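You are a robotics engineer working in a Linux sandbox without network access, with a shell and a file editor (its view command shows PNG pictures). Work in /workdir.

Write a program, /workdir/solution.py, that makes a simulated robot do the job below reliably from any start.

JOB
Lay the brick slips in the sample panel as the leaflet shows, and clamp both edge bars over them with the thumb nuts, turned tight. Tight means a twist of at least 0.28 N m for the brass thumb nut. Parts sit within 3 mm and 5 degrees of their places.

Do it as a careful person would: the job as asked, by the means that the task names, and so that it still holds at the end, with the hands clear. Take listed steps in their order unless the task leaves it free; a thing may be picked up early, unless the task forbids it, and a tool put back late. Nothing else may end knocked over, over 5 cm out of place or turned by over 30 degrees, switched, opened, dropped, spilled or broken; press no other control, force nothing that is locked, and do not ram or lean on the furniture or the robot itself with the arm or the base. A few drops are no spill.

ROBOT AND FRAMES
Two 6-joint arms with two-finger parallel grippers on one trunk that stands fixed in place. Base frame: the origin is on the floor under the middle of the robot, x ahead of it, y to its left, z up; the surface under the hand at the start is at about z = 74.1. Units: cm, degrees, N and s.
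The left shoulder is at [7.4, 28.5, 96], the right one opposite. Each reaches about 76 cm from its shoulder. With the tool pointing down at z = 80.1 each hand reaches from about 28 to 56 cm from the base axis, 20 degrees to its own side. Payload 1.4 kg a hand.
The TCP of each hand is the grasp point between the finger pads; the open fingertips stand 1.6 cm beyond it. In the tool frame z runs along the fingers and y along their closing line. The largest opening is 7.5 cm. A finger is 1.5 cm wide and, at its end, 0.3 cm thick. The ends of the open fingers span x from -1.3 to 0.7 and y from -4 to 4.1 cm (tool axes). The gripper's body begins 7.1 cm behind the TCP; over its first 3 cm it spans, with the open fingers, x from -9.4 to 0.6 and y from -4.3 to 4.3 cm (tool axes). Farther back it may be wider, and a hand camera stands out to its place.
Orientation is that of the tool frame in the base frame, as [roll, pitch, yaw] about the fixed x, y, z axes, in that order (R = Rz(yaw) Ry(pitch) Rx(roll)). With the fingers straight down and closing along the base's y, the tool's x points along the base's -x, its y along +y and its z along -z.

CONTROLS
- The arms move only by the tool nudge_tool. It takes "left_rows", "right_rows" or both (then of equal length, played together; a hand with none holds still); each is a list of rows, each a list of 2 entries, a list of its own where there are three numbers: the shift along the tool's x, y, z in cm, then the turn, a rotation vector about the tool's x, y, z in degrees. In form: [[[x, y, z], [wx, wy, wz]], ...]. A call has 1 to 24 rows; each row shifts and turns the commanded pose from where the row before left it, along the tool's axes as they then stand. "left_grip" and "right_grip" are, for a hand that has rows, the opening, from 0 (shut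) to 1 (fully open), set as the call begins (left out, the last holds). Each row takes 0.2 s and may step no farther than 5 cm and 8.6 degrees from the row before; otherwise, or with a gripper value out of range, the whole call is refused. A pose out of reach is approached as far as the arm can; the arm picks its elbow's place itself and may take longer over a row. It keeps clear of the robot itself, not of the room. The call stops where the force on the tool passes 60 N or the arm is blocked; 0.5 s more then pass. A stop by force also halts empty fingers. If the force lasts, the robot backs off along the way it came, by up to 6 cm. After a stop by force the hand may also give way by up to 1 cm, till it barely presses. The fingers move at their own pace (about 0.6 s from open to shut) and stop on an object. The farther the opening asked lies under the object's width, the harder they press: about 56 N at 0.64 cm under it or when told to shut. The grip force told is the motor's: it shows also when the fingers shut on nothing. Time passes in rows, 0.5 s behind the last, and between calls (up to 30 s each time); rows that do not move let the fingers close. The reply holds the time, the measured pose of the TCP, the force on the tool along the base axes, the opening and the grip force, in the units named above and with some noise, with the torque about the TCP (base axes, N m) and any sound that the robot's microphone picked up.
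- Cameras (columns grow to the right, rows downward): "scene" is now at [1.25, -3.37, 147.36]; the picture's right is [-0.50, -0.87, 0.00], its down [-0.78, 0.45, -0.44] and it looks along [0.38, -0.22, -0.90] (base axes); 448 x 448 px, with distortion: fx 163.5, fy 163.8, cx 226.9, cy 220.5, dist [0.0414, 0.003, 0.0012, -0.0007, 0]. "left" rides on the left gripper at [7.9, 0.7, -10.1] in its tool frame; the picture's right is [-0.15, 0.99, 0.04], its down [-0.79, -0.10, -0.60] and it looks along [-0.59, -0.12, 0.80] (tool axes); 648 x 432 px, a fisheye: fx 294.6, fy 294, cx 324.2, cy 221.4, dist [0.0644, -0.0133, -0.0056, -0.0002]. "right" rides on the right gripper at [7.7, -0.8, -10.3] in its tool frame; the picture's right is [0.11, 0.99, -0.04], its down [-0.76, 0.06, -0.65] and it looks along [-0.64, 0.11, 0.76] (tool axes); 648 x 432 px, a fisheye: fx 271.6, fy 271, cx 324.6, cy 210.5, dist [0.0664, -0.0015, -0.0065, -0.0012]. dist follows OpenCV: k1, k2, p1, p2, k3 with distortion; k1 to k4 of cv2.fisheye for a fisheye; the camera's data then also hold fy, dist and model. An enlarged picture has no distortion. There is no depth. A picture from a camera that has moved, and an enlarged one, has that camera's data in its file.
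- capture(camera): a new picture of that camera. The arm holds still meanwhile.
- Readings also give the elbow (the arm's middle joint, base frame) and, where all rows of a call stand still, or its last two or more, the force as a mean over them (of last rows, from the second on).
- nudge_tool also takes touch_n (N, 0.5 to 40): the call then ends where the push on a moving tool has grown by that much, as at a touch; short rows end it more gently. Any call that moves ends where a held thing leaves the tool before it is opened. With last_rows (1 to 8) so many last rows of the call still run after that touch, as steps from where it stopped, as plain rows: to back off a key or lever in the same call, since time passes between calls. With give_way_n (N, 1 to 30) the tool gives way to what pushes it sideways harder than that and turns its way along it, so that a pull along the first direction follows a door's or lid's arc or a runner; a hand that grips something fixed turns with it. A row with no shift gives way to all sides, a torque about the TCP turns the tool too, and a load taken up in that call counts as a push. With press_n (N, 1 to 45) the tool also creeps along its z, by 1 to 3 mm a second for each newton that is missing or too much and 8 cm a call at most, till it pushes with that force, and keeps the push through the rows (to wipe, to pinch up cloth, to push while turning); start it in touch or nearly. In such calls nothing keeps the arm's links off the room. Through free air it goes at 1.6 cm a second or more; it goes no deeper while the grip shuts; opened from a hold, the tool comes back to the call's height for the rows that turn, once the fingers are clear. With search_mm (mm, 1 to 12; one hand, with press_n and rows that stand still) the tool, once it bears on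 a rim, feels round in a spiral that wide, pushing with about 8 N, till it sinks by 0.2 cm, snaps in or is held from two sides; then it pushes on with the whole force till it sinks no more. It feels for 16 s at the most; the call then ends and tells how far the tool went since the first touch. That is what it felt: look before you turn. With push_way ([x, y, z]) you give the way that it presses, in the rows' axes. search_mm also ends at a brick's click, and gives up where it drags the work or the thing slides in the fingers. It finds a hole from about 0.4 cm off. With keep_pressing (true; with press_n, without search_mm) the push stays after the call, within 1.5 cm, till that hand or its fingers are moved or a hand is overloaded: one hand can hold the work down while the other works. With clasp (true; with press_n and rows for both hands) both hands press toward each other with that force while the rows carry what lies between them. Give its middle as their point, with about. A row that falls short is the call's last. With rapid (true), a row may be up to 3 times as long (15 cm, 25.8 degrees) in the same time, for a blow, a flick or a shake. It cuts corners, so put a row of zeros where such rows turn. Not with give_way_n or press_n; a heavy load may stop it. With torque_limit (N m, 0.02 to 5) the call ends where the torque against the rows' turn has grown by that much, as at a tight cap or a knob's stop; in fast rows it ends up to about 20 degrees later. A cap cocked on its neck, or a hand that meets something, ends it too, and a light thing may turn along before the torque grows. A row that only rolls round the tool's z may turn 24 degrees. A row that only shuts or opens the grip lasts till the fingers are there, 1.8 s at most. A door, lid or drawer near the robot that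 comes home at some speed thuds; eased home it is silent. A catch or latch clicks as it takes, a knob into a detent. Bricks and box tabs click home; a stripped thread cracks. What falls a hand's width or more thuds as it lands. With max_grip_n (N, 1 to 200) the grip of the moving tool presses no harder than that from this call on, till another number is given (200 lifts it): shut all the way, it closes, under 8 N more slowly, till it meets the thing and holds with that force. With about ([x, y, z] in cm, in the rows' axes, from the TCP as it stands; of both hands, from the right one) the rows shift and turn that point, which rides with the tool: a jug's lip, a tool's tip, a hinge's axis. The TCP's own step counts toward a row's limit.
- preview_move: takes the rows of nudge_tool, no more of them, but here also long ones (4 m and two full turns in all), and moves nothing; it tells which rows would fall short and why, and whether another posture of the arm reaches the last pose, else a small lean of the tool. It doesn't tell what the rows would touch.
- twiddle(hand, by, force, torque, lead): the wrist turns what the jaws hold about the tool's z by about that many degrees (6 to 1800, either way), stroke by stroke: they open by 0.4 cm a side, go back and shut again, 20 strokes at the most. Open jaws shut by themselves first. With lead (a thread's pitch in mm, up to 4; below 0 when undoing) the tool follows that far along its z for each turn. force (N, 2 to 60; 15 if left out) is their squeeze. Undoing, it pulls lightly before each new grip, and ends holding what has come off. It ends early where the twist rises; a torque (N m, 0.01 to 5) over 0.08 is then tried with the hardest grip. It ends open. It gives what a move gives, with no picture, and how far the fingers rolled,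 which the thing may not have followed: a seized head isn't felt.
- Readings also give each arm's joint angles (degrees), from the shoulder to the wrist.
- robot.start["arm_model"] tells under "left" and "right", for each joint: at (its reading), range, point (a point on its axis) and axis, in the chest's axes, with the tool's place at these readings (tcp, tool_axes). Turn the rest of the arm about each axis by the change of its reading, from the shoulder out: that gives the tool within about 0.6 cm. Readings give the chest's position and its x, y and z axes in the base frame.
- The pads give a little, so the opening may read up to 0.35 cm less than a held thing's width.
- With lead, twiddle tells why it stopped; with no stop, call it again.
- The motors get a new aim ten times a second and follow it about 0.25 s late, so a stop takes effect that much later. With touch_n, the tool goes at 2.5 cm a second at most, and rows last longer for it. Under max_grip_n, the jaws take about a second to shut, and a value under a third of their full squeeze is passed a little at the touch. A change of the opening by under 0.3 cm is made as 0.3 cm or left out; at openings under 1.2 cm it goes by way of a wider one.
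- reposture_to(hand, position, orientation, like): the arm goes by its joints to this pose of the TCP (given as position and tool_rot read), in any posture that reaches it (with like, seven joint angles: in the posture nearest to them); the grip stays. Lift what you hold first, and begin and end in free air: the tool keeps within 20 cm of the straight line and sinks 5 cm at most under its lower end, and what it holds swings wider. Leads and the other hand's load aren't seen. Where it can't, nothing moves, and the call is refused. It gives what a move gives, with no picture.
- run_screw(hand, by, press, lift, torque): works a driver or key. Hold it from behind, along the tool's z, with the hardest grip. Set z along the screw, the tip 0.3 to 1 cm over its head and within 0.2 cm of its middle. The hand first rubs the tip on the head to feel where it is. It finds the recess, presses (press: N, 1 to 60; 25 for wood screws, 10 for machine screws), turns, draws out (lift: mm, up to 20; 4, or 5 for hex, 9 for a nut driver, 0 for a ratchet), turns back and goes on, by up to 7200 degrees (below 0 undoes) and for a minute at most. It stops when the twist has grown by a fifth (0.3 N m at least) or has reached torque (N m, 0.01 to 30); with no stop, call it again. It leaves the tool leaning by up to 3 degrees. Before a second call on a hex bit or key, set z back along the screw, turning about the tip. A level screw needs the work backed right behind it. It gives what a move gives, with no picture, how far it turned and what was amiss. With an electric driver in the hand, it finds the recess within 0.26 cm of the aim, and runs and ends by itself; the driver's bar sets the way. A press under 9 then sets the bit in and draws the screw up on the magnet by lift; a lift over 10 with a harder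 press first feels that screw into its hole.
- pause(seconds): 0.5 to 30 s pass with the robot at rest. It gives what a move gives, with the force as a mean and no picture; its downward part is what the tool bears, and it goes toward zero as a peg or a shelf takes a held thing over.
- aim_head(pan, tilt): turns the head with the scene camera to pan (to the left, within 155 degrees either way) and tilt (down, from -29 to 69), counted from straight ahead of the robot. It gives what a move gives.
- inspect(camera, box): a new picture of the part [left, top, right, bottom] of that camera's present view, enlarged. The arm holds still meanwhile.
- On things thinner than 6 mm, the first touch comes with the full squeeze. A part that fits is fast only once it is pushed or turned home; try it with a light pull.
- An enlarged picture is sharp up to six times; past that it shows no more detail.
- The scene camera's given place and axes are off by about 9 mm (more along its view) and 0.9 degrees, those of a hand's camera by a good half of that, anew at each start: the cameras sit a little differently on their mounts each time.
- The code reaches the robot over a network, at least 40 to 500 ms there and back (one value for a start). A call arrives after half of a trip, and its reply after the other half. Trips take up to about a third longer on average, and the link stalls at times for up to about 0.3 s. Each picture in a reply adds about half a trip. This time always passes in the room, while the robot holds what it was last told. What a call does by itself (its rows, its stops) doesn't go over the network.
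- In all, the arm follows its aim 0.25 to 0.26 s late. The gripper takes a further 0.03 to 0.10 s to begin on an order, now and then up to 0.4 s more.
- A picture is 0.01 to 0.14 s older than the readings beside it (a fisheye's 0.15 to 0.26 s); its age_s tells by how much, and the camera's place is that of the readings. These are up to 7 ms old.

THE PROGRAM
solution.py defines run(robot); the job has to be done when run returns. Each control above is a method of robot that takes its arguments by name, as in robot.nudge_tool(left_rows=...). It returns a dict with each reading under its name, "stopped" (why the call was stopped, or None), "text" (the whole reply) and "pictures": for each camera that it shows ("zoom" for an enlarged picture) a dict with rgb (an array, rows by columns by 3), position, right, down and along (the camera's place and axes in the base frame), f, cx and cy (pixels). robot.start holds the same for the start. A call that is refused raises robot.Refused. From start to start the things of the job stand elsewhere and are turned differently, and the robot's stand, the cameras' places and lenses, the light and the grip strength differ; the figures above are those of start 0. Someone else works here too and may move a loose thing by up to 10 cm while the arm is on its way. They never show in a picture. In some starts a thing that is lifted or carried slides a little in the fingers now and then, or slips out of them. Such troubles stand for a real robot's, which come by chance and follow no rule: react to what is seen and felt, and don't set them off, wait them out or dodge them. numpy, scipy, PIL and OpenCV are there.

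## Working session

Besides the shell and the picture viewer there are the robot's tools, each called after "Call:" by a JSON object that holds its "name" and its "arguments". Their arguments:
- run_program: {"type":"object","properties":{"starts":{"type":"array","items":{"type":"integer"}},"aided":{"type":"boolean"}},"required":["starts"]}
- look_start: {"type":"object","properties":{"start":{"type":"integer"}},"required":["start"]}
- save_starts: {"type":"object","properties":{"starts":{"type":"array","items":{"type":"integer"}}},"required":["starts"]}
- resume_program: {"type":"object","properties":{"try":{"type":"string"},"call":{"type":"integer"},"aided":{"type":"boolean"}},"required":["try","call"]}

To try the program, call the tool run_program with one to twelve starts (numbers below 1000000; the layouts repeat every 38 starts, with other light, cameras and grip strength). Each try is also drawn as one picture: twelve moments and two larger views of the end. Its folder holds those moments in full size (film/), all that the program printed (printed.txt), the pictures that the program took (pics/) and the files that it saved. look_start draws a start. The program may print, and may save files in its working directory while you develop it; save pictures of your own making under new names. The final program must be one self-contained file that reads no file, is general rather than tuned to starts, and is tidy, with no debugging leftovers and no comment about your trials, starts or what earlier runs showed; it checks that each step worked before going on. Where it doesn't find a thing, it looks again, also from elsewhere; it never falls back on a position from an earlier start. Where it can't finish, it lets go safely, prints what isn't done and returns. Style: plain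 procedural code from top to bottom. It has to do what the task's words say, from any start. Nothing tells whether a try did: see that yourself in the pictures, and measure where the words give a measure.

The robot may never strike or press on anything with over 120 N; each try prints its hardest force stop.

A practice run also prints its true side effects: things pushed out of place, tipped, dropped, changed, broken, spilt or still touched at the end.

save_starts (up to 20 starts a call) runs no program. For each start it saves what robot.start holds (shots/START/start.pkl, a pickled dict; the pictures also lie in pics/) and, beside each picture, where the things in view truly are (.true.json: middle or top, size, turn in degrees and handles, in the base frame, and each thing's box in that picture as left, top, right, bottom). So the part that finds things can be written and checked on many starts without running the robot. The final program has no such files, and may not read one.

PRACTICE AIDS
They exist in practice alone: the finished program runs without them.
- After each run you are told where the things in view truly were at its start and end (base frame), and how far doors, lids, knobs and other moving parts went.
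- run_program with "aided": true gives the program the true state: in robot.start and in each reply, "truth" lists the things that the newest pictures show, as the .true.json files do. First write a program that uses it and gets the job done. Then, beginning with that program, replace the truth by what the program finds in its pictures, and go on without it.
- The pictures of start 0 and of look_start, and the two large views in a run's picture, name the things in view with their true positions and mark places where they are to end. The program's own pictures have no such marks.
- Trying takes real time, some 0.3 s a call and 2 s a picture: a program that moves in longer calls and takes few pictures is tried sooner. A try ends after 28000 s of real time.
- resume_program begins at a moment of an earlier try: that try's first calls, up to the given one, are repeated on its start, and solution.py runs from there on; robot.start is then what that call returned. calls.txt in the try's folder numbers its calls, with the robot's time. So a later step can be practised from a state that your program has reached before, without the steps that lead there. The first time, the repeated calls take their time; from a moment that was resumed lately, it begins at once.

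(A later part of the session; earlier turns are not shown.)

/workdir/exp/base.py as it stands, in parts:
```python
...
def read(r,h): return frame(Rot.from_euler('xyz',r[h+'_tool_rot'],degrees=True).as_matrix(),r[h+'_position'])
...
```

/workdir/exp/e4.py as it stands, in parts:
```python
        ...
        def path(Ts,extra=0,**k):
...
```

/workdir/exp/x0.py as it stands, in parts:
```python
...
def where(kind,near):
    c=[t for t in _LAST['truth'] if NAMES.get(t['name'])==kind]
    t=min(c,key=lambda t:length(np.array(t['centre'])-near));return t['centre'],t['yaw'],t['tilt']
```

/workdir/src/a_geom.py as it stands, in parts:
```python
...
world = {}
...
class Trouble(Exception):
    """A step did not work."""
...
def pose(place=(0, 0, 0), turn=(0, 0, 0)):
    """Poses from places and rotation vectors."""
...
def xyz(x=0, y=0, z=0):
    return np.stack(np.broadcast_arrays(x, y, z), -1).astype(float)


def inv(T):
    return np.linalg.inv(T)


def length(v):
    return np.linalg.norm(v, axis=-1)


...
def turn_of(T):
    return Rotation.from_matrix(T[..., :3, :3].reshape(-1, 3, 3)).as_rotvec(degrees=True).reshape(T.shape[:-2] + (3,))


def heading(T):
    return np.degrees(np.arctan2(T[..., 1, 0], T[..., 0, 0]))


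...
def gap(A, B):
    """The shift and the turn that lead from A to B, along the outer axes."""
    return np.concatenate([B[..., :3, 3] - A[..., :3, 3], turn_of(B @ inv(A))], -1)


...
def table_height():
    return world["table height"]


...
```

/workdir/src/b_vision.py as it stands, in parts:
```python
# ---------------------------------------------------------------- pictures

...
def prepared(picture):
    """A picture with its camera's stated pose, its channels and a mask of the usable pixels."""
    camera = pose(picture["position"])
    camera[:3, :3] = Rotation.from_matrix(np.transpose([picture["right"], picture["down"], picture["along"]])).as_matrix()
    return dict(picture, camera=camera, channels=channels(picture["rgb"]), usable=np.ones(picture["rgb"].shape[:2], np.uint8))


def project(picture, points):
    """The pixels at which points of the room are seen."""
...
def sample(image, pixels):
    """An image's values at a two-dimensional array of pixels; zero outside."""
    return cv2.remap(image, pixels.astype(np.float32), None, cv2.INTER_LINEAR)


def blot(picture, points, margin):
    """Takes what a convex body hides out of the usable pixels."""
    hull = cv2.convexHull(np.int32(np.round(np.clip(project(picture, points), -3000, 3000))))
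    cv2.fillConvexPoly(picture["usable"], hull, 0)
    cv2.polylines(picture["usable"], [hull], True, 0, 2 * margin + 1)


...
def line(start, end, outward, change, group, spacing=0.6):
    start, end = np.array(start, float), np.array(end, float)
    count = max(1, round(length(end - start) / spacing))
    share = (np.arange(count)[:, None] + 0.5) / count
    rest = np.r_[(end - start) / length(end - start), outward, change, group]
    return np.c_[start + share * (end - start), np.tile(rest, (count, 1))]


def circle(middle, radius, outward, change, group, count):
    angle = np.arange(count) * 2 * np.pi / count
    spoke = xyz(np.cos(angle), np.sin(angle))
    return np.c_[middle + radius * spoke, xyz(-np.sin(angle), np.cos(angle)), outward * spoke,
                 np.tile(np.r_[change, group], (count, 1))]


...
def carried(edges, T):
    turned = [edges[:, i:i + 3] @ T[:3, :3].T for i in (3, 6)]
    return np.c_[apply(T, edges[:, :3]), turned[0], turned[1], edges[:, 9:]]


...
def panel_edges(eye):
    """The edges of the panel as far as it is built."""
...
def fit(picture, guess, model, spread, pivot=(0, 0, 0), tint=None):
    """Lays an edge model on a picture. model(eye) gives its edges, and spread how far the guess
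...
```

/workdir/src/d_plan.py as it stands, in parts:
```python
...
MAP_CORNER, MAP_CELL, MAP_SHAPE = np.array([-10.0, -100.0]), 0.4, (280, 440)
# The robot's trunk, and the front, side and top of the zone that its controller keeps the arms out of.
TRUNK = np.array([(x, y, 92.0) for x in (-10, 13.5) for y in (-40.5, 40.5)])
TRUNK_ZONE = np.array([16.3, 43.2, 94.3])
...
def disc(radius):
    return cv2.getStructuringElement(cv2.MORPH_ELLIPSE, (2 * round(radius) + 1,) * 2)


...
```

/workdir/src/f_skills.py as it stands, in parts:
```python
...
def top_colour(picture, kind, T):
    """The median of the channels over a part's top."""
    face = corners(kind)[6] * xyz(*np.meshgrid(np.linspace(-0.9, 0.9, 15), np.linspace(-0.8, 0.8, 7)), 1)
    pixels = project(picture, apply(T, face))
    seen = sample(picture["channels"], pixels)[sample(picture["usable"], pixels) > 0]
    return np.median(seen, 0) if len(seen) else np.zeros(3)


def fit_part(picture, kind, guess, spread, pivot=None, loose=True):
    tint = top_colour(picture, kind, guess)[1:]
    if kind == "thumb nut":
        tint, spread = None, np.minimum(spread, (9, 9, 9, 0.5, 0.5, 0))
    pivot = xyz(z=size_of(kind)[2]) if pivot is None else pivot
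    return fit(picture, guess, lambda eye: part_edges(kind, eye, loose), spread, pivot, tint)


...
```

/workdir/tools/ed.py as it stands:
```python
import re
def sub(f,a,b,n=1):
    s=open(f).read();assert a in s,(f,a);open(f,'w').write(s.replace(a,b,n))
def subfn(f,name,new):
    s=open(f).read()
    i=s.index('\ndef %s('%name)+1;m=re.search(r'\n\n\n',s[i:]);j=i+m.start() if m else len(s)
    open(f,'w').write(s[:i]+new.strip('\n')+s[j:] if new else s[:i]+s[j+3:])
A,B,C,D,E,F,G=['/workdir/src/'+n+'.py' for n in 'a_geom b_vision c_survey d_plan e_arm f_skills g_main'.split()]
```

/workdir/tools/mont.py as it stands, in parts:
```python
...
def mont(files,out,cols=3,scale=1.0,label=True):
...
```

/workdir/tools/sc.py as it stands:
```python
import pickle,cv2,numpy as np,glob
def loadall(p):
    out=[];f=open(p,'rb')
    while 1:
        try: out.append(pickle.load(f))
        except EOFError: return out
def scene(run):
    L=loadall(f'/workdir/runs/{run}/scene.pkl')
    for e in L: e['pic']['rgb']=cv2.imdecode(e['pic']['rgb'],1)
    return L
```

```bash
cd /workdir; cat > tools/sv.py <<'EOF'
import sys,glob,pickle,time
sys.path.insert(0,'/workdir/tools')
from sc import *; from mont import mont; from truth import truth
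for f in sorted(glob.glob('/workdir/src/[a-g]_*.py')): exec(compile(open(f).read(),f,'exec'))
np.set_printoptions(suppress=True,precision=2,linewidth=170)
NAMES = {'yellow brick slip': 'yellow slip', 'red brick slip': 'red slip', 'brown half slip': 'half slip', 'edge bar': 'edge bar', 'brass thumb nut': 'thumb nut'}
def tpose(t): return pose(t['centre'][:2] + [t['foot_top_z'][0]], (0, 0, t['yaw'] + (90 if t['name'] == 'edge bar' else 0)))
RUNS={}
for r in sorted(glob.glob('/workdir/runs/*/scene.pkl')):
    r=r.split('/')[-2]
    if int(r[:3])>=33: RUNS[int(r.split('start')[1])]=r
RUNS[0]='032_start0'
def case(s,k=0):
    L=scene(RUNS[s] if isinstance(s,int) else s)
    tr={}
    for e in L[k:k+(4 if k==0 else 3)]:
        for t in e['truth'] or []:
            if 'centre' in t: tr[(t['name'],tuple(t['centre']))]=t
    return [e['pic'] for e in L[k:k+3]],list(tr.values())
def fresh():
    world.clear();world.update({"scale": 1.0, "table height": 74.1, "parts": [], "seated": {}, "slack": set(), "clutter": np.zeros(MAP_SHAPE)})
EOF
cat > /tmp/t.py <<'EOF'
exec(open('/workdir/tools/sv.py').read())
print(sorted(RUNS))
ims=[]
for s in (9,15,20,28,33,22):
    fresh();pics,tr=case(s)
    P=xyz(*np.meshgrid(np.arange(110,10,-.2),np.arange(70,-90,-.2),indexing='ij'),75.5)
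    im=np.zeros(P.shape,np.uint8)
    for p in pics:
        p=prepared(p);px=project(p,P);u=sample(p['usable'],px)>0
        im[u]=sample(p['rgb'],px)[u]
    ims.append(im[...,::-1])
    print(s,[(t['name'],t['centre'],t['size'],t['yaw']) for t in tr if t['name'] not in NAMES])
mont(ims,'/tmp/a.png',2)
EOF
python3 /tmp/t.py
```

```text
[0, 2, 3, 7, 8, 9, 10, 11, 12, 13, 14, 15, 16, 17, 18, 19, 20, 22, 23, 24, 25, 27, 28, 29, 32, 33, 34, 37]
9 [('sample panel', [33.7, -26.0, 75.8], [48.6, 22.4, 4.7], -95.0), ('cross screwdriver', [34.7, 51.8, 75.0], [19.8, 3.3, 3.0], 93.0)]
15 [('sample panel', [45.7, -20.6, 75.5], [43.9, 20.2, 4.3], 102.0), ('cross screwdriver', [24.3, 51.9, 74.9], [20.5, 3.4, 3.1], 77.0)]
20 [('sample panel', [37.4, -19.4, 77.0], [41.9, 19.3, 4.1], -87.0), ('cross screwdriver', [20.4, 50.9, 76.4], [19.7, 3.3, 3.0], 91.0), ('fence nut', [35.9, 49.3, 75.7], [2.8, 2.8, 1.6], -128.0), ('fence nut', [36.3, 43.7, 75.7], [2.8, 2.8, 1.6], -49.0)]
28 [('sample panel', [38.6, -23.7, 76.7], [47.0, 21.6, 4.6], -83.0), ('cross screwdriver', [20.6, 46.2, 75.8], [19.6, 3.2, 3.0], 44.0), ('fence nut', [32.8, 45.1, 75.1], [2.5, 2.5, 1.4], -120.0), ('jig fence', [37.1, 55.0, 76.4], [4.1, 11.8, 2.1], -83.0)]
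33 [('sample panel', [46.7, -13.2, 75.2], [43.8, 20.2, 4.3], -103.0), ('cross screwdriver', [41.5, 55.2, 74.6], [19.6, 3.3, 3.0], 12.0)]
22 [('sample panel', [47.3, -13.9, 75.7], [46.0, 21.2, 4.5], -94.0)]
```

View /tmp/a.png

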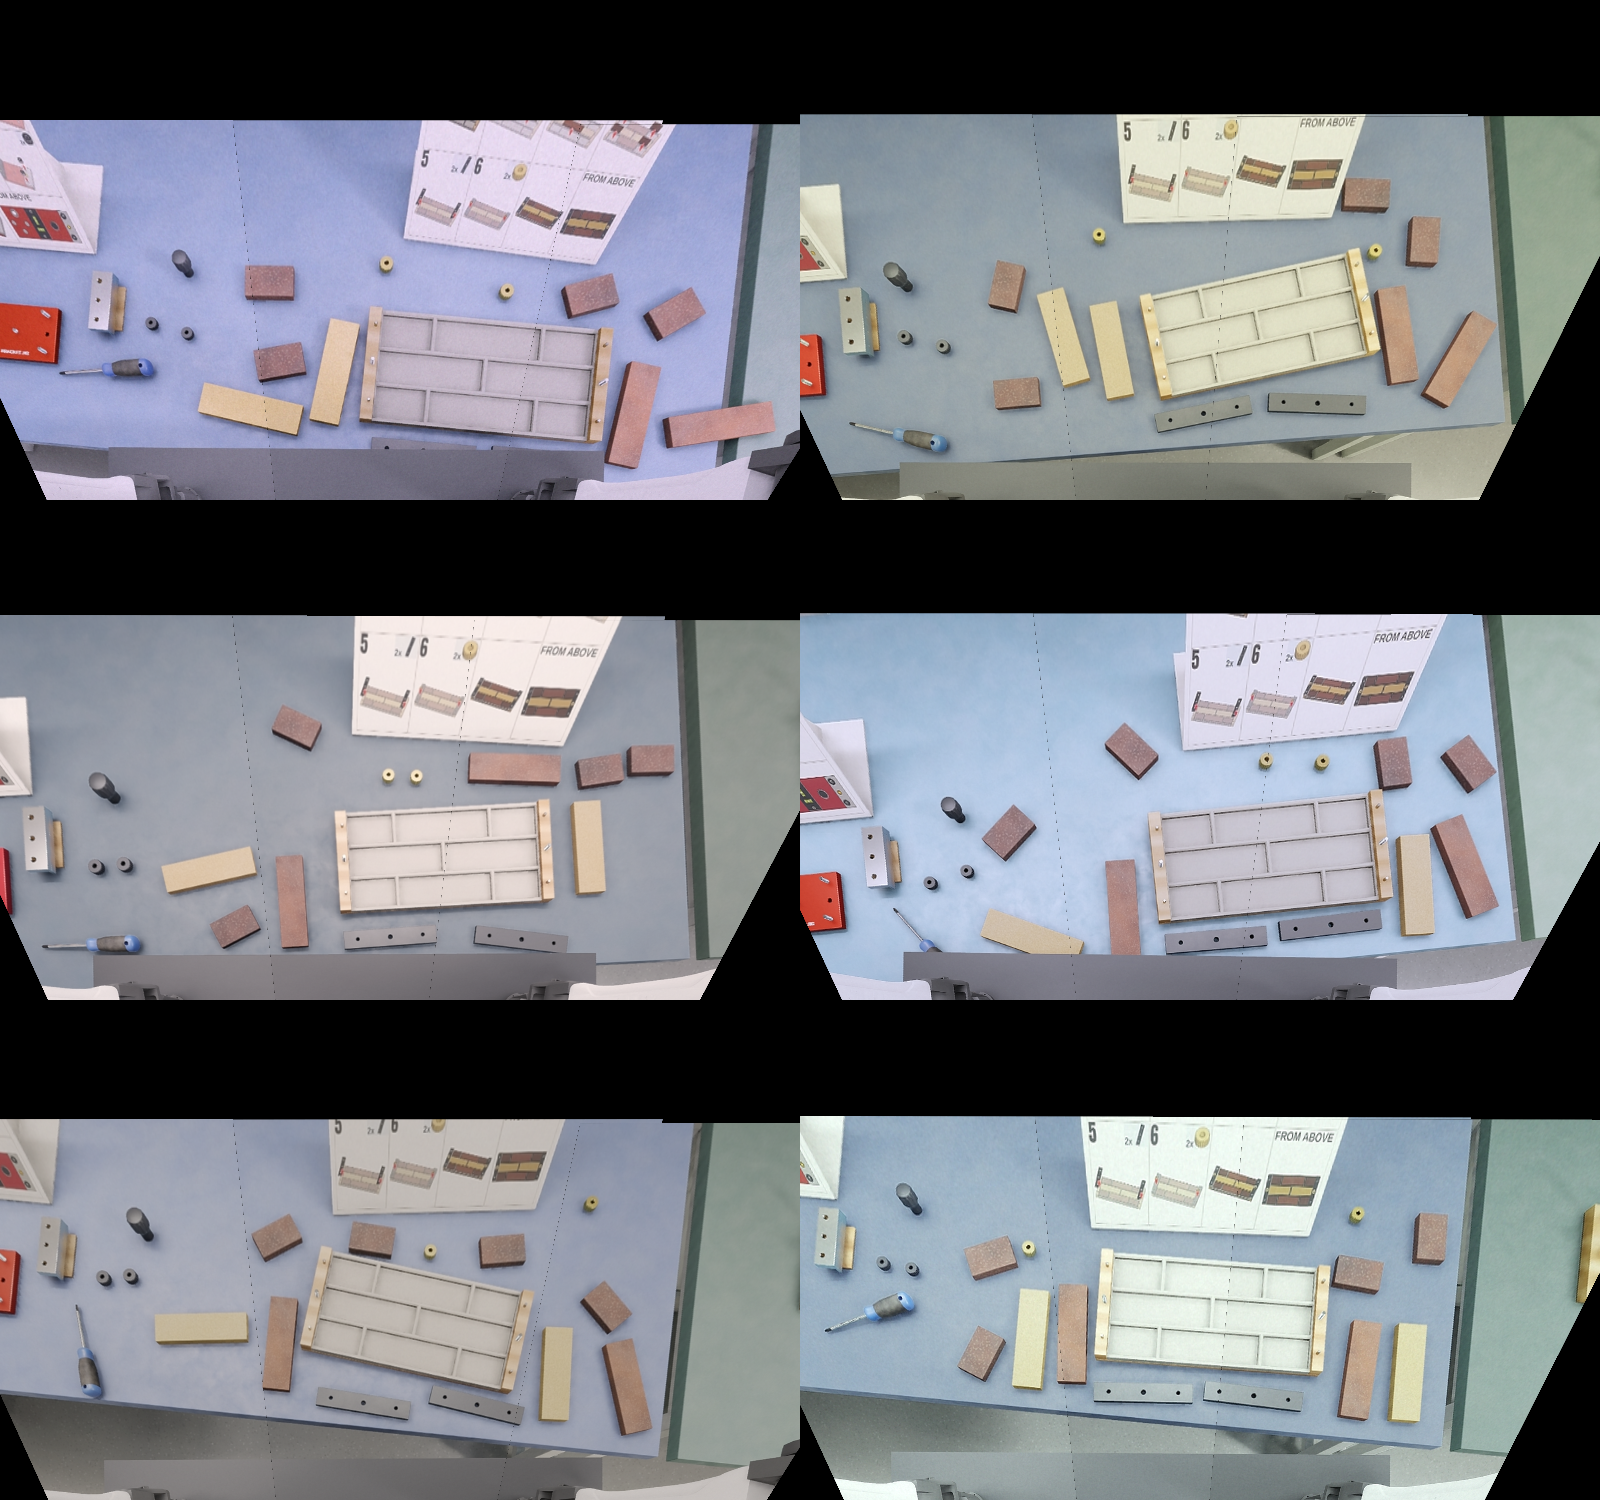

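```bash
cd /workdir; cat > src/c_survey.py <<'EOF'

# ---------------------------------------------------------------- finding things

def plan_view(pictures):
    """Joins pictures taken from one place into one that looks straight down. At the height of
    the parts' tops it has two pixels to each cell of the map."""
    eye, cell, level = pictures[0]["camera"][:3, 3], MAP_CELL / 2, table_height() + 1.4
    points = xyz(*np.indices(2 * np.array(MAP_SHAPE))) * cell + (*MAP_CORNER, level)
    rgb, usable = np.zeros(points.shape, np.uint8), np.zeros(points.shape[:2], np.uint8)
    for picture in pictures:
        pixels = project(picture, points)
        seen = sample(cv2.erode(picture["usable"], disc(2), borderValue=0), pixels) > 0
        rgb[seen], usable[seen] = sample(picture["rgb"], pixels)[seen], 1
    cy, cx = (eye[:2] - MAP_CORNER) / cell
    view = prepared(dict(rgb=rgb, position=eye, right=(0, 1, 0), down=(1, 0, 0), along=(0, 0, -1),
                         f=(eye[2] - level) / cell, cx=cx, cy=cy))
    view["usable"] = cv2.erode(usable, disc(3))
    blot(view, TRUNK, 5)
    return view


def edge_maps(view):
    """Maps of how clear an edge there is, for normals 15 degrees apart. What is out of sight counts half."""
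    slope, maps = np.stack(np.gradient(view["channels"], axis=(0, 1)), -1), []
    for angle in np.radians(np.arange(0, 180, 15)):
        across, along = length(slope @ (np.cos(angle), np.sin(angle))), length(slope @ (np.sin(angle), -np.cos(angle)))
        clear = np.where(view["usable"], across ** 2 / (across ** 2 + 4 * along ** 2 + 0.02 ** 2), 0.45)
        maps.append(np.pad(cv2.GaussianBlur(np.float32(clear), (0, 0), 1.2)[::2, ::2], 80))
    return maps


def best_places(maps, edges, turns, count):
    """Tries a flat edge model everywhere on the map. Gives the best (score, pose) pairs."""
    scores = np.zeros((len(turns), *MAP_SHAPE), np.float32)
    for score, turn in zip(scores, turns):
        for row in carried(edges, pose(turn=(0, 0, turn))):
            x, y = np.round(row[:2] / MAP_CELL).astype(int) + 80
            normal = round(np.degrees(np.arctan2(row[7], row[6])) / 15) % 12
            score += maps[normal][x:x + MAP_SHAPE[0], y:y + MAP_SHAPE[1]] / (2 * int((edges[:, 12] == row[12]).sum()))
    best, turn = scores.max(0), turns[scores.argmax(0)]
    return [(best[cell], pose((*(MAP_CORNER + MAP_CELL * np.array(cell)), table_height()), (0, 0, turn[cell])))
            for cell in peaks(best, count)]


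def peaks(grid, count):
    cells = np.argwhere(grid == cv2.dilate(grid, disc(5)))
    return [tuple(cell) for cell in cells[np.argsort(-grid[tuple(cells.T)])[:count]]]


def head_view(robot):
    """The table as the head camera sees it, from a row of enlarged pictures."""
    lens, pictures = robot.start["pictures"]["scene"], []
    width = int(0.84 * lens["f"])
    top = int(lens["cy"] - 0.42 * width)
    for left in np.linspace(0, lens["rgb"].shape[1] - width, 4).astype(int).tolist():
        picture = prepared(robot.inspect(camera="scene", box=[left, top, left + width, top + width])["pictures"]["zoom"])
        pictures.append(dict(picture, camera=picture["camera"] @ world["head mount"]))
    return pictures


def find_panel(view, turns, spread):
    above = np.array([0, 0, 1e3])
    _, guess = best_places(edge_maps(view), panel_edges(above)[::2], turns, 1)[0]
    for widening in (1, 0.6):
        guess, score = fit(view, guess, panel_edges, widening * np.array(spread), (0, 0, 1.6))
    return guess, score
EOF
python3 - <<'EOF'
exec(open('/workdir/tools/ed.py').read())
sub(D,'TRUNK = np.array([(x, y, 92.0) for x in (-10, 13.5) for y in (-40.5, 40.5)])','TRUNK = np.array([(x, y, z) for x in (-10, 13.5) for y in (-40.5, 40.5) for z in (70, 92)])')
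EOF
cat > /tmp/t.py <<'EOF'
exec(open('/workdir/tools/sv.py').read())
import json
J=[json.load(open(f'/workdir/shots/{s}/pics/000_scene.json')) for s in range(40)]
print('f',np.array([j['f'] for j in J]).round(), np.array([j['position'] for j in J]).min(0),np.array([j['position'] for j in J]).max(0), {j.get('model') for j in J})
for s in sorted(RUNS):
    fresh();pics,tr=case(s);pics=[prepared(p) for p in pics]
    pan=[t for t in tr if t['name']=='sample panel'][0]
    t0=time.time();v=plan_view(pics);M=edge_maps(v);t1=time.time();R=[]
    for k in np.arange(.88,1.13,.02):
        world['scale']=k;R.append((*best_places(M,panel_edges(np.array([0,0,1e3]))[::3],np.arange(-110,-69,2),1)[0],k))
    sc,T,k=max(R,key=lambda r:r[0]);world['scale']=k;t2=time.time()
    T2,s2=fit(v,T,panel_edges,(.7,.7,1,.7,.7,1),(0,0,1.6))
    k2=k*(v['camera'][2,3]-74.1)/(v['camera'][2,3]-T2[2,3])
    print(s,'%.2f k %.2f %.3f true %.3f fit %.2f'%(sc,k,k2,pan['size'][0]/45.2,s2),gap(tpose(pan),T2)[:3],turn_of(T2@inv(T)),'%.1f %.1f'%(t1-t0,t2-t1),np.array([r[0] for r in R]).min().round(2))
EOF
python3 /tmp/t.py
```

```text
f [164. 157. 221. 218. 216. 218. 178. 224. 225. 166. 221. 201. 227. 203. 190. 226. 210. 225. 182. 205. 205. 191. 232. 191. 183. 177. 246. 167. 207. 225. 215. 177. 202.
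 160. 208. 216. 206. 162. 179. 227.] [  1.25  -3.37 146.83] [  3.15   1.02 148.37] {'radial'}Traceback (most recent call last):
  File "/tmp/t.py", line 6, in <module>
    fresh();pics,tr=case(s);pics=[prepared(p) for p in pics]
                    ~~~~^^^
  File "<string>", line 14, in case
  File "/workdir/tools/sc.py", line 8, in scene
    L=loadall(f'/workdir/runs/{run}/scene.pkl')
  File "/workdir/tools/sc.py", line 3, in loadall
    out=[];f=open(p,'rb')
             ~~~~^^^^^^^^
FileNotFoundError: [Errno 2] No such file or directory: '/workdir/runs/032_start0/scene.pkl'
```

```bash
cd /workdir; sed -i "/RUNS\[0\]=/d" tools/sv.py; sed -i '/^J=/d;/^print(.f./d' /tmp/t.py; python3 /tmp/t.py
```

```text
2 0.66 k 0.96 0.950 true 0.954 fit 0.58 [0.11 1.37 0.1 ] [ 1.41  0.41 -0.7 ] 0.7 2.2 0.45
3 0.66 k 1.06 1.040 true 1.029 fit 0.64 [ 1.95 -0.43 -0.94] [ 0.55 -0.76 -0.02] 0.7 2.3 0.46
7 0.67 k 1.06 1.053 true 1.064 fit 0.61 [-0.18  0.68 -0.89] [ 1.32  0.18 -0.44] 0.6 2.3 0.46
8 0.66 k 0.94 0.927 true 0.940 fit 0.59 [-0.06 -0.85 -0.72] [0.34 0.11 0.31] 0.6 2.4 0.47
9 0.61 k 1.08 1.061 true 1.075 fit 0.68 [ 1.73 -1.15 -0.73] [-0.01 -0.75  0.7 ] 0.6 2.3 0.45
10 0.62 k 0.96 0.951 true 0.945 fit 0.58 [ 0.67  0.73 -0.67] [ 1.   -0.38 -0.45] 0.6 2.3 0.47
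11 0.64 k 1.02 1.003 true 1.018 fit 0.63 [ 0.33 -0.03 -0.79] [ 0.69 -0.06 -0.36] 0.7 2.3 0.46
12 0.64 k 1.12 1.103 true 1.077 fit 0.65 [ 1.31 -1.6  -1.76] [-0.12  0.19  1.04] 0.6 2.4 0.47
13 0.70 k 1.04 1.023 true 1.031 fit 0.66 [ 0.81  0.3  -0.83] [ 0.59 -0.03 -0.21] 0.6 2.3 0.47
14 0.69 k 0.98 0.966 true 0.958 fit 0.62 [ 0.73 -0.65 -0.5 ] [ 0.03 -0.15  0.08] 0.6 2.3 0.48
15 0.65 k 1.00 0.979 true 0.971 fit 0.66 [ 0.22 -1.47 -0.8 ] [ 0.08 -0.36  0.2 ] 0.7 2.3 0.48
16 0.67 k 1.02 0.999 true 1.011 fit 0.66 [ 1.1  -1.13 -1.47] [-0.27  0.08  0.41] 0.6 2.3 0.45
17 0.65 k 1.06 1.049 true 1.044 fit 0.63 [ 1.1  -0.31 -0.48] [ 0.28 -0.53  0.08] 0.6 2.2 0.46
18 0.65 k 1.12 1.090 true 1.060 fit 0.63 [ 2.62 -2.24 -2.31] [-0.48 -1.08 -0.69] 0.7 2.3 0.47
19 0.64 k 0.96 0.949 true 0.947 fit 0.59 [-0.62 -2.52 -0.77] [-0.2   0.39 -0.92] 0.6 2.3 0.48
20 0.64 k 0.96 0.942 true 0.927 fit 0.61 [ 1.99  0.41 -2.23] [ 0.74 -0.46 -0.5 ] 0.7 2.4 0.46
22 0.65 k 1.02 1.003 true 1.018 fit 0.64 [ 0.82  1.45 -0.54] [ 0.65 -0.21  0.08] 0.7 2.3 0.45
23 0.66 k 1.10 1.083 true 1.053 fit 0.67 [ 1.07 -1.11 -1.67] [ 0.   -0.22 -0.09] 0.7 2.3 0.47
24 0.63 k 1.06 1.044 true 1.018 fit 0.61 [ 0.95 -1.56 -0.91] [ 0.13 -0.33 -0.31] 0.6 2.2 0.47
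25 0.70 k 1.06 1.046 true 1.060 fit 0.65 [-0.67  0.69 -0.96] [ 0.06  0.83 -0.11] 0.6 2.3 0.46
27 0.69 k 1.06 1.050 true 1.038 fit 0.67 [ 1.24  0.01 -1.54] [ 0.49 -0.52 -0.36] 0.6 2.4 0.46
28 0.63 k 1.04 1.029 true 1.040 fit 0.66 [ 0.32 -0.18 -1.1 ] [ 0.48  0.34 -0.03] 0.7 2.5 0.47
29 0.65 k 0.96 0.941 true 0.940 fit 0.62 [ 2.3   1.23 -1.08] [ 0.54 -0.13 -0.71] 0.7 2.4 0.46
32 0.68 k 1.04 1.028 true 1.035 fit 0.67 [ 1.37 -1.01 -1.43] [ 0.49 -0.31  0.47] 0.7 2.4 0.45
33 0.68 k 0.96 0.953 true 0.969 fit 0.60 [-0.45 -0.04  0.47] [-0.06 -0.37 -0.26] 0.7 2.4 0.46
34 0.67 k 0.98 0.966 true 0.923 fit 0.63 [ 1.39 -1.47 -1.73] [-0.01 -0.04 -0.4 ] 0.6 2.3 0.48
37 0.63 k 0.94 0.939 true 0.931 fit 0.61 [ 0.54  0.39 -1.01] [ 0.93 -0.35 -0.53] 0.7 2.4 0.46
```

```bash
cd /workdir; python3 - <<'EOF'
exec(open('/workdir/tools/ed.py').read())
s=open(C).read();s=s[:s.index('def head_view')]
s+='''def head_view(robot):
    """The table as the head camera sees it, from a row of enlarged pictures."""
    lens, pictures = robot.start["pictures"]["scene"], []
    width = int(0.84 * lens["f"])
    top = int(lens["cy"] - 0.42 * width)
    for left in np.linspace(0, lens["rgb"].shape[1] - width, 4).astype(int).tolist():
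        picture = prepared(robot.inspect(camera="scene", box=[left, top, left + width, top + width])["pictures"]["zoom"])
        pictures.append(dict(picture, camera=world["head error"] @ picture["camera"]))
    return plan_view(pictures)


def guess_panel(maps):
    return best_places(maps, panel_edges(FAR_ABOVE)[::3], np.arange(-180, 0, 2), 1)[0]


def set_scale(scale):
    """A larger kit lies farther from the head camera."""
    world["panel"][:3, 3] = world["head"] + (world["panel"][:3, 3] - world["head"]) * scale / world["scale"]
    world.update({"scale": scale, "table height": world["panel"][2, 3]})


def find_panel(robot):
    """Finds the panel. That it lies level gives the error of the head camera's axes, and the
    table's rough height gives a rough scale."""
    view = head_view(robot)
    maps, eye, guesses = edge_maps(view), view["camera"][:3, 3], []
    for world["scale"] in np.arange(0.86, 1.19, 0.02):
        guesses.append((*guess_panel(maps), world["scale"]))
    _, guess, world["scale"] = max(guesses, key=lambda found: found[0])
    panel, score = fit(view, guess, panel_edges, (0.7, 0.7, 1, 0.7, 0.7, 1))
    if score < 0.4:
        raise Trouble("the panel is not in sight")
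    error = pose(eye, np.degrees(np.cross(panel[:3, 2], (0, 0, 1)))) @ pose(-eye)
    world.update({"panel": error @ panel, "head": eye, "head error": error})
    set_scale(world["scale"] * (eye[2] - table_height()) / (eye[2] - world["panel"][2, 3]))
'''
s=s.replace('def plan_view','FAR_ABOVE = np.array([0, 0, 1e3])\n\n\ndef plan_view')
open(C,'w').write(s)
EOF
cat >> tools/sv.py <<'EOF'
def setup(s,k=0):
    global head_view
    import os
    fresh();pics,tr=case(s);world['head error']=np.eye(4)
    head_view=lambda r: plan_view([dict(q,camera=world['head error']@q['camera']) for q in map(prepared,pics)])
    pan=[t for t in tr if t['name']=='sample panel'][0]
    fn=f'/tmp/pan_{s}.pkl'
    if os.path.exists(fn): world.update(pickle.load(open(fn,'rb')))
    else: find_panel(None);pickle.dump(world,open(fn,'wb'))
    if not os.environ.get('ROUGH'): set_scale(pan['size'][0]/45.2)
    P=tpose(pan)
    if P[:3,0]@world['panel'][:3,0]<0: P=P@pose(turn=(0,0,180))
    if k: pics,tr=case(s,k)
    r=world['scale']/(pan['size'][0]/45.2);out=[]
    for t in tr:
        if t['name'] in NAMES:
            T=inv(P)@tpose(t);T[:3,3]*=r;out.append((NAMES[t['name']],world['panel']@T))
    return out
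EOF
cat > /tmp/t.py <<'EOF'
exec(open('/workdir/tools/sv.py').read())
R={}
for s in sorted(RUNS):
    tp=setup(s);v=head_view(None);g=top_colour(v,'panel',world['panel'])
    tab=np.median(v['channels'][v['usable']>0],0)
    R.setdefault('tray',[]).append(np.r_[g,0,0,0,0]);R.setdefault('table',[]).append(np.r_[tab-g,0,0,0,0])
    for k,T in tp:
        T2,sc=fit_part(v,k,T,(.4,.4,.05,.1,.1,1.5))
        if T[0,3]>21: R.setdefault(k,[]).append(np.r_[top_colour(v,k,T2)-g,sc,gap(T,T2)[:2],s])
for k,a in R.items():
    a=np.array(a);print(k,len(a));print(np.percentile(a[:,:6],[0,5,50,95,100],axis=0))
im=np.full((600,1200,3),255,np.uint8);col={'table':(255,0,0),'yellow slip':(0,200,200),'red slip':(0,0,255),'half slip':(0,60,100),'edge bar':(0,0,0),'thumb nut':(0,200,0)}
for k in col:
    for r in R[k]:
        cv2.circle(im,(int(250+r[1]*400),int(450-r[2]*600)),3,col[k],-1);cv2.circle(im,(int(850+r[1]*400),int(150-r[0]*400)),3,col[k],-1)
for x in (250,850):cv2.line(im,(x,0),(x,600),(0,0,0))
cv2.line(im,(0,450),(600,450),(0,0,0));cv2.line(im,(600,150),(1200,150),(0,0,0));cv2.imwrite('/tmp/a.png',im)
EOF
time python3 /tmp/t.py
```

```text
Traceback (most recent call last):
  File "/tmp/t.py", line 4, in <module>
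    tp=setup(s);v=head_view(None);g=top_colour(v,'panel',world['panel'])
  File "<string>", line 29, in setup
  File "/workdir/src/c_survey.py", line 84, in find_panel
    raise Trouble("the panel is not in sight")
Trouble: the panel is not in sight

real	1m9.372s
user	1m9.170s
sys	0m1.671s
```

View /tmp/a.png

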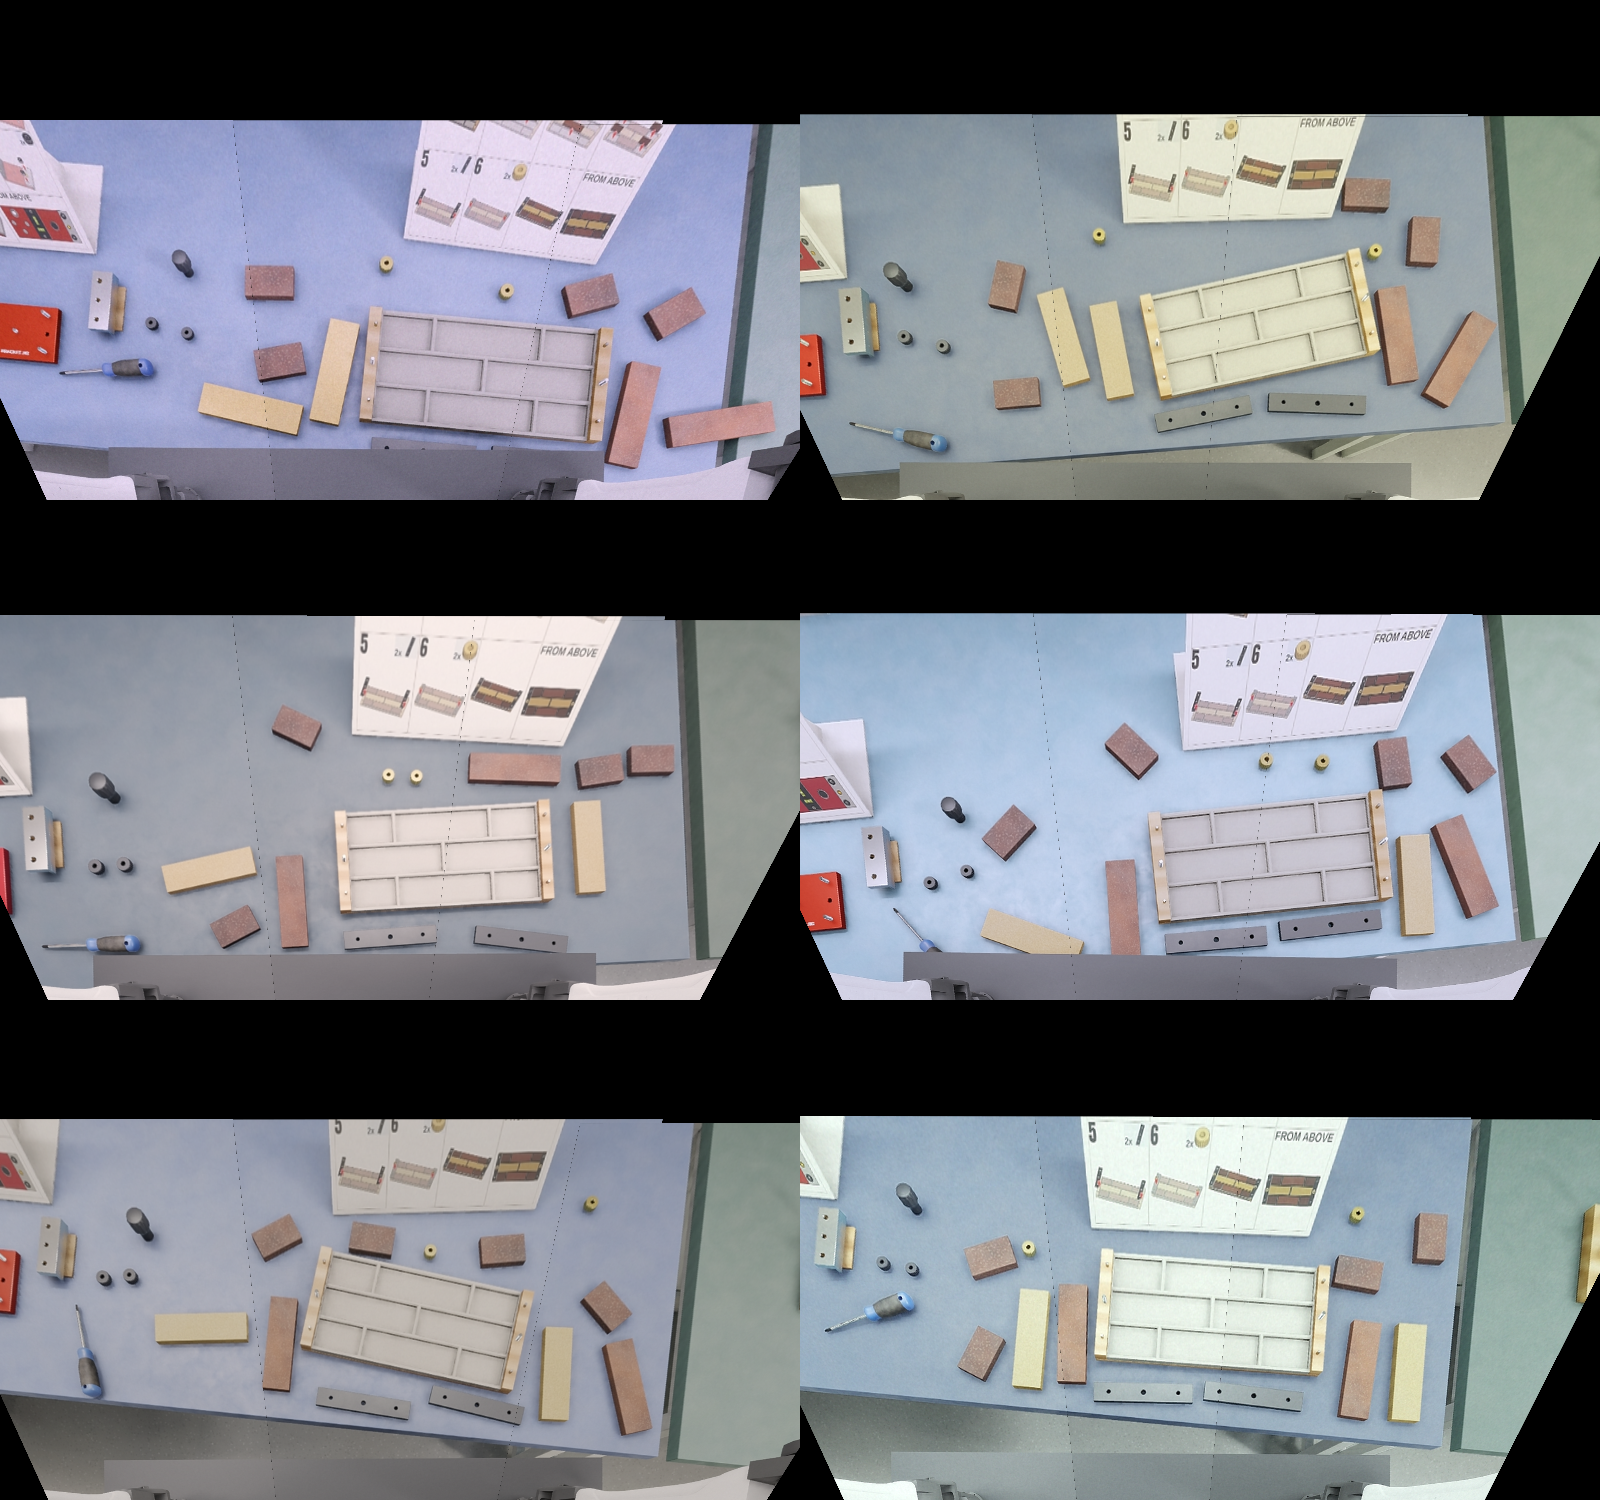

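```bash
cd /workdir; rm /tmp/pan_*.pkl /tmp/a.png; python3 - <<'EOF'
exec(open('/workdir/tools/ed.py').read())
sub(C,'0.02 ** 2), 0.45)','0.02 ** 2), 0.2)')
sub(C,' What is out of sight counts half.','')
sub(C,'np.arange(-180, 0, 2)','np.arange(-136, -44, 2)')
EOF
time python3 /tmp/t.py
```

```text
Traceback (most recent call last):
  File "/tmp/t.py", line 4, in <module>
    tp=setup(s);v=head_view(None);g=top_colour(v,'panel',world['panel'])
  File "<string>", line 29, in setup
  File "/workdir/src/c_survey.py", line 84, in find_panel
    raise Trouble("the panel is not in sight")
Trouble: the panel is not in sight

real	0m38.911s
user	0m40.184s
sys	0m0.208s
```

```bash
cd /workdir; cat > /tmp/t2.py <<'EOF'
exec(open('/workdir/tools/sv.py').read())
fresh();pics,tr=case(9);v=plan_view([prepared(p) for p in pics]);M=edge_maps(v)
for k in np.arange(1.0,1.19,.02):
    world['scale']=k;sc,T=guess_panel(M);print('%.2f %.3f'%(k,sc),T[:3,3],heading(T).round(),fit(v,T,panel_edges,(.7,.7,1,.7,.7,1))[1],fit(v,T,panel_edges,(.4,.4,1,.7,.7,.7))[1])
EOF
python3 /tmp/t2.py
```

```text
1.00 0.506 [ 34.4 -25.6  74.1] -94.0 0.6793022595899678 0.679124368669193
1.02 0.555 [ 34.4 -25.6  74.1] -96.0 0.6790519127508186 0.6786915518331829
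1.04 0.557 [ 34.4 -26.4  74.1] -96.0 0.6798852235103465 0.679799729831442
1.06 0.596 [ 34.4 -26.8  74.1] -94.0 0.681014240271923 0.6810093009531925
1.08 0.613 [ 34.4 -26.8  74.1] -96.0 0.6769021017810367 0.6768643487349321
1.10 0.569 [ 34.4 -26.8  74.1] -94.0 0.6774839913207623 0.6774095612021515
1.12 0.567 [ 34.4 -25.6  74.1] -94.0 0.6780501020743751 0.33028234746295054
1.14 0.616 [ 34.4 -25.6  74.1] -96.0 0.33482670119276775 0.31921464862778615
1.16 0.551 [ 34.4 -25.6  74.1] -96.0 0.31012494414764963 0.3096863748581641
1.18 0.497 [ 34.8 -24.8  74.1] -96.0 0.2955630449628408 0.29567989480184215
```

```bash
cd /workdir; rm /tmp/pan_*.pkl; python3 - <<'EOF'
exec(open('/workdir/tools/ed.py').read())
sub(C,'''    maps, eye, guesses = edge_maps(view), view["camera"][:3, 3], []
    for world["scale"] in np.arange(0.86, 1.19, 0.02):
        guesses.append((*guess_panel(maps), world["scale"]))
    _, guess, world["scale"] = max(guesses, key=lambda found: found[0])
    panel, score = fit(view, guess, panel_edges, (0.7, 0.7, 1, 0.7, 0.7, 1))
''','''    maps, eye, fits = edge_maps(view), view["camera"][:3, 3], []
    for world["scale"] in np.arange(0.88, 1.16, 0.03):
        fits.append((*fit(view, guess_panel(maps), panel_edges, (0.7, 0.7, 1.5, 0.7, 0.7, 1)), world["scale"]))
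    panel, score, world["scale"] = max(fits, key=lambda found: found[1])
''')
sub(C,'np.arange(-136, -44, 2), 1)[0]','np.arange(-180, 0, 2), 1)[0][1]')
EOF
time python3 /tmp/t.py
```

```text
tray 27
[[ 5.32 -0.12 -0.11  0.    0.    0.  ]
 [ 5.35 -0.07 -0.09  0.    0.    0.  ]
 [ 5.45  0.03  0.01  0.    0.    0.  ]
 [ 5.53  0.12  0.1   0.    0.    0.  ]
 [ 5.57  0.12  0.13  0.    0.    0.  ]]
table 27
[[-0.28 -0.2  -0.15  0.    0.    0.  ]
 [-0.26 -0.18 -0.14  0.    0.    0.  ]
 [-0.07 -0.11 -0.1   0.    0.    0.  ]
 [-0.01 -0.05 -0.08  0.    0.    0.  ]
 [ 0.   -0.05 -0.08  0.    0.    0.  ]]
yellow slip 53
[[-0.08  0.12  0.04  0.31 -0.36 -0.4 ]
 [-0.07  0.13  0.04  0.61 -0.33 -0.26]
 [ 0.01  0.16  0.06  0.72 -0.    0.01]
 [ 0.08  0.24  0.08  0.8   0.34  0.17]
 [ 0.09  0.28  0.1   0.82  0.54  0.22]]
red slip 54
[[-0.33  0.17  0.18  0.45 -0.55 -0.36]
 [-0.27  0.19  0.21  0.51 -0.44 -0.2 ]
 [-0.21  0.24  0.25  0.73 -0.02  0.01]
 [-0.12  0.29  0.3   0.8   0.27  0.17]
 [-0.11  0.3   0.33  0.83  0.4   0.21]]
half slip 108
[[-0.43  0.11  0.15  0.44 -0.67 -0.37]
 [-0.37  0.13  0.16  0.54 -0.43 -0.33]
 [-0.28  0.17  0.21  0.72 -0.1  -0.11]
 [-0.2   0.21  0.25  0.79  0.16  0.14]
 [-0.16  0.23  0.28  0.83  0.3   0.29]]
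edge bar 45
[[-0.4  -0.07 -0.04  0.67 -0.19 -0.09]
 [-0.37 -0.07 -0.04  0.7  -0.14 -0.04]
 [-0.25 -0.05 -0.02  0.74  0.05  0.11]
 [-0.13 -0.02 -0.01  0.77  0.13  0.23]
 [-0.1  -0.02  0.    0.8   0.13  0.27]]
thumb nut 54
[[-0.23  0.01 -0.02  0.73 -0.39 -0.52]
 [-0.15  0.05  0.02  0.79 -0.31 -0.26]
 [-0.03  0.16  0.04  0.84 -0.13 -0.03]
 [ 0.05  0.32  0.08  0.88  0.08  0.17]
 [ 0.13  0.36  0.09  0.89  0.21  0.19]]
real	3m54.186s
user	4m29.446s
sys	0m5.114s
```

View /tmp/a.png

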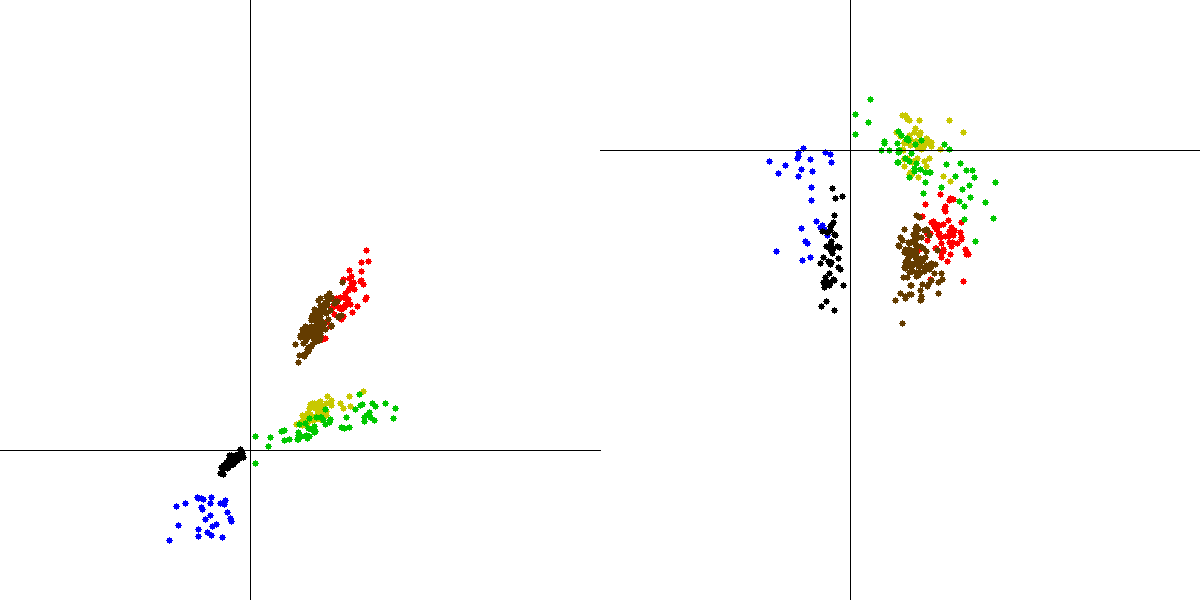

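```bash
cd /workdir; cat > /tmp/t2.py <<'EOF'
exec(open('/workdir/tools/sv.py').read())
ims=[]
for s in sorted(RUNS):
    tp=setup(s);v=head_view(None);g=top_colour(v,'panel',world['panel'])
    c=cv2.GaussianBlur(v['channels'],(0,0),1.2)-g
    tab=np.median(c[150:400,200:700].reshape(-1,3),0)
    d=c[...,1:]@tab[1:]/(tab[1:]@tab[1:])
    im=cv2.applyColorMap(np.uint8(np.clip(d*128+64,0,255)),cv2.COLORMAP_JET);im[v['usable']==0]=0
    ims.append(im[500:120:-1,::-1].copy())
mont(ims,'/tmp/a.png',4,.42)
EOF
python3 /tmp/t2.py
```

```text
(no output)
```

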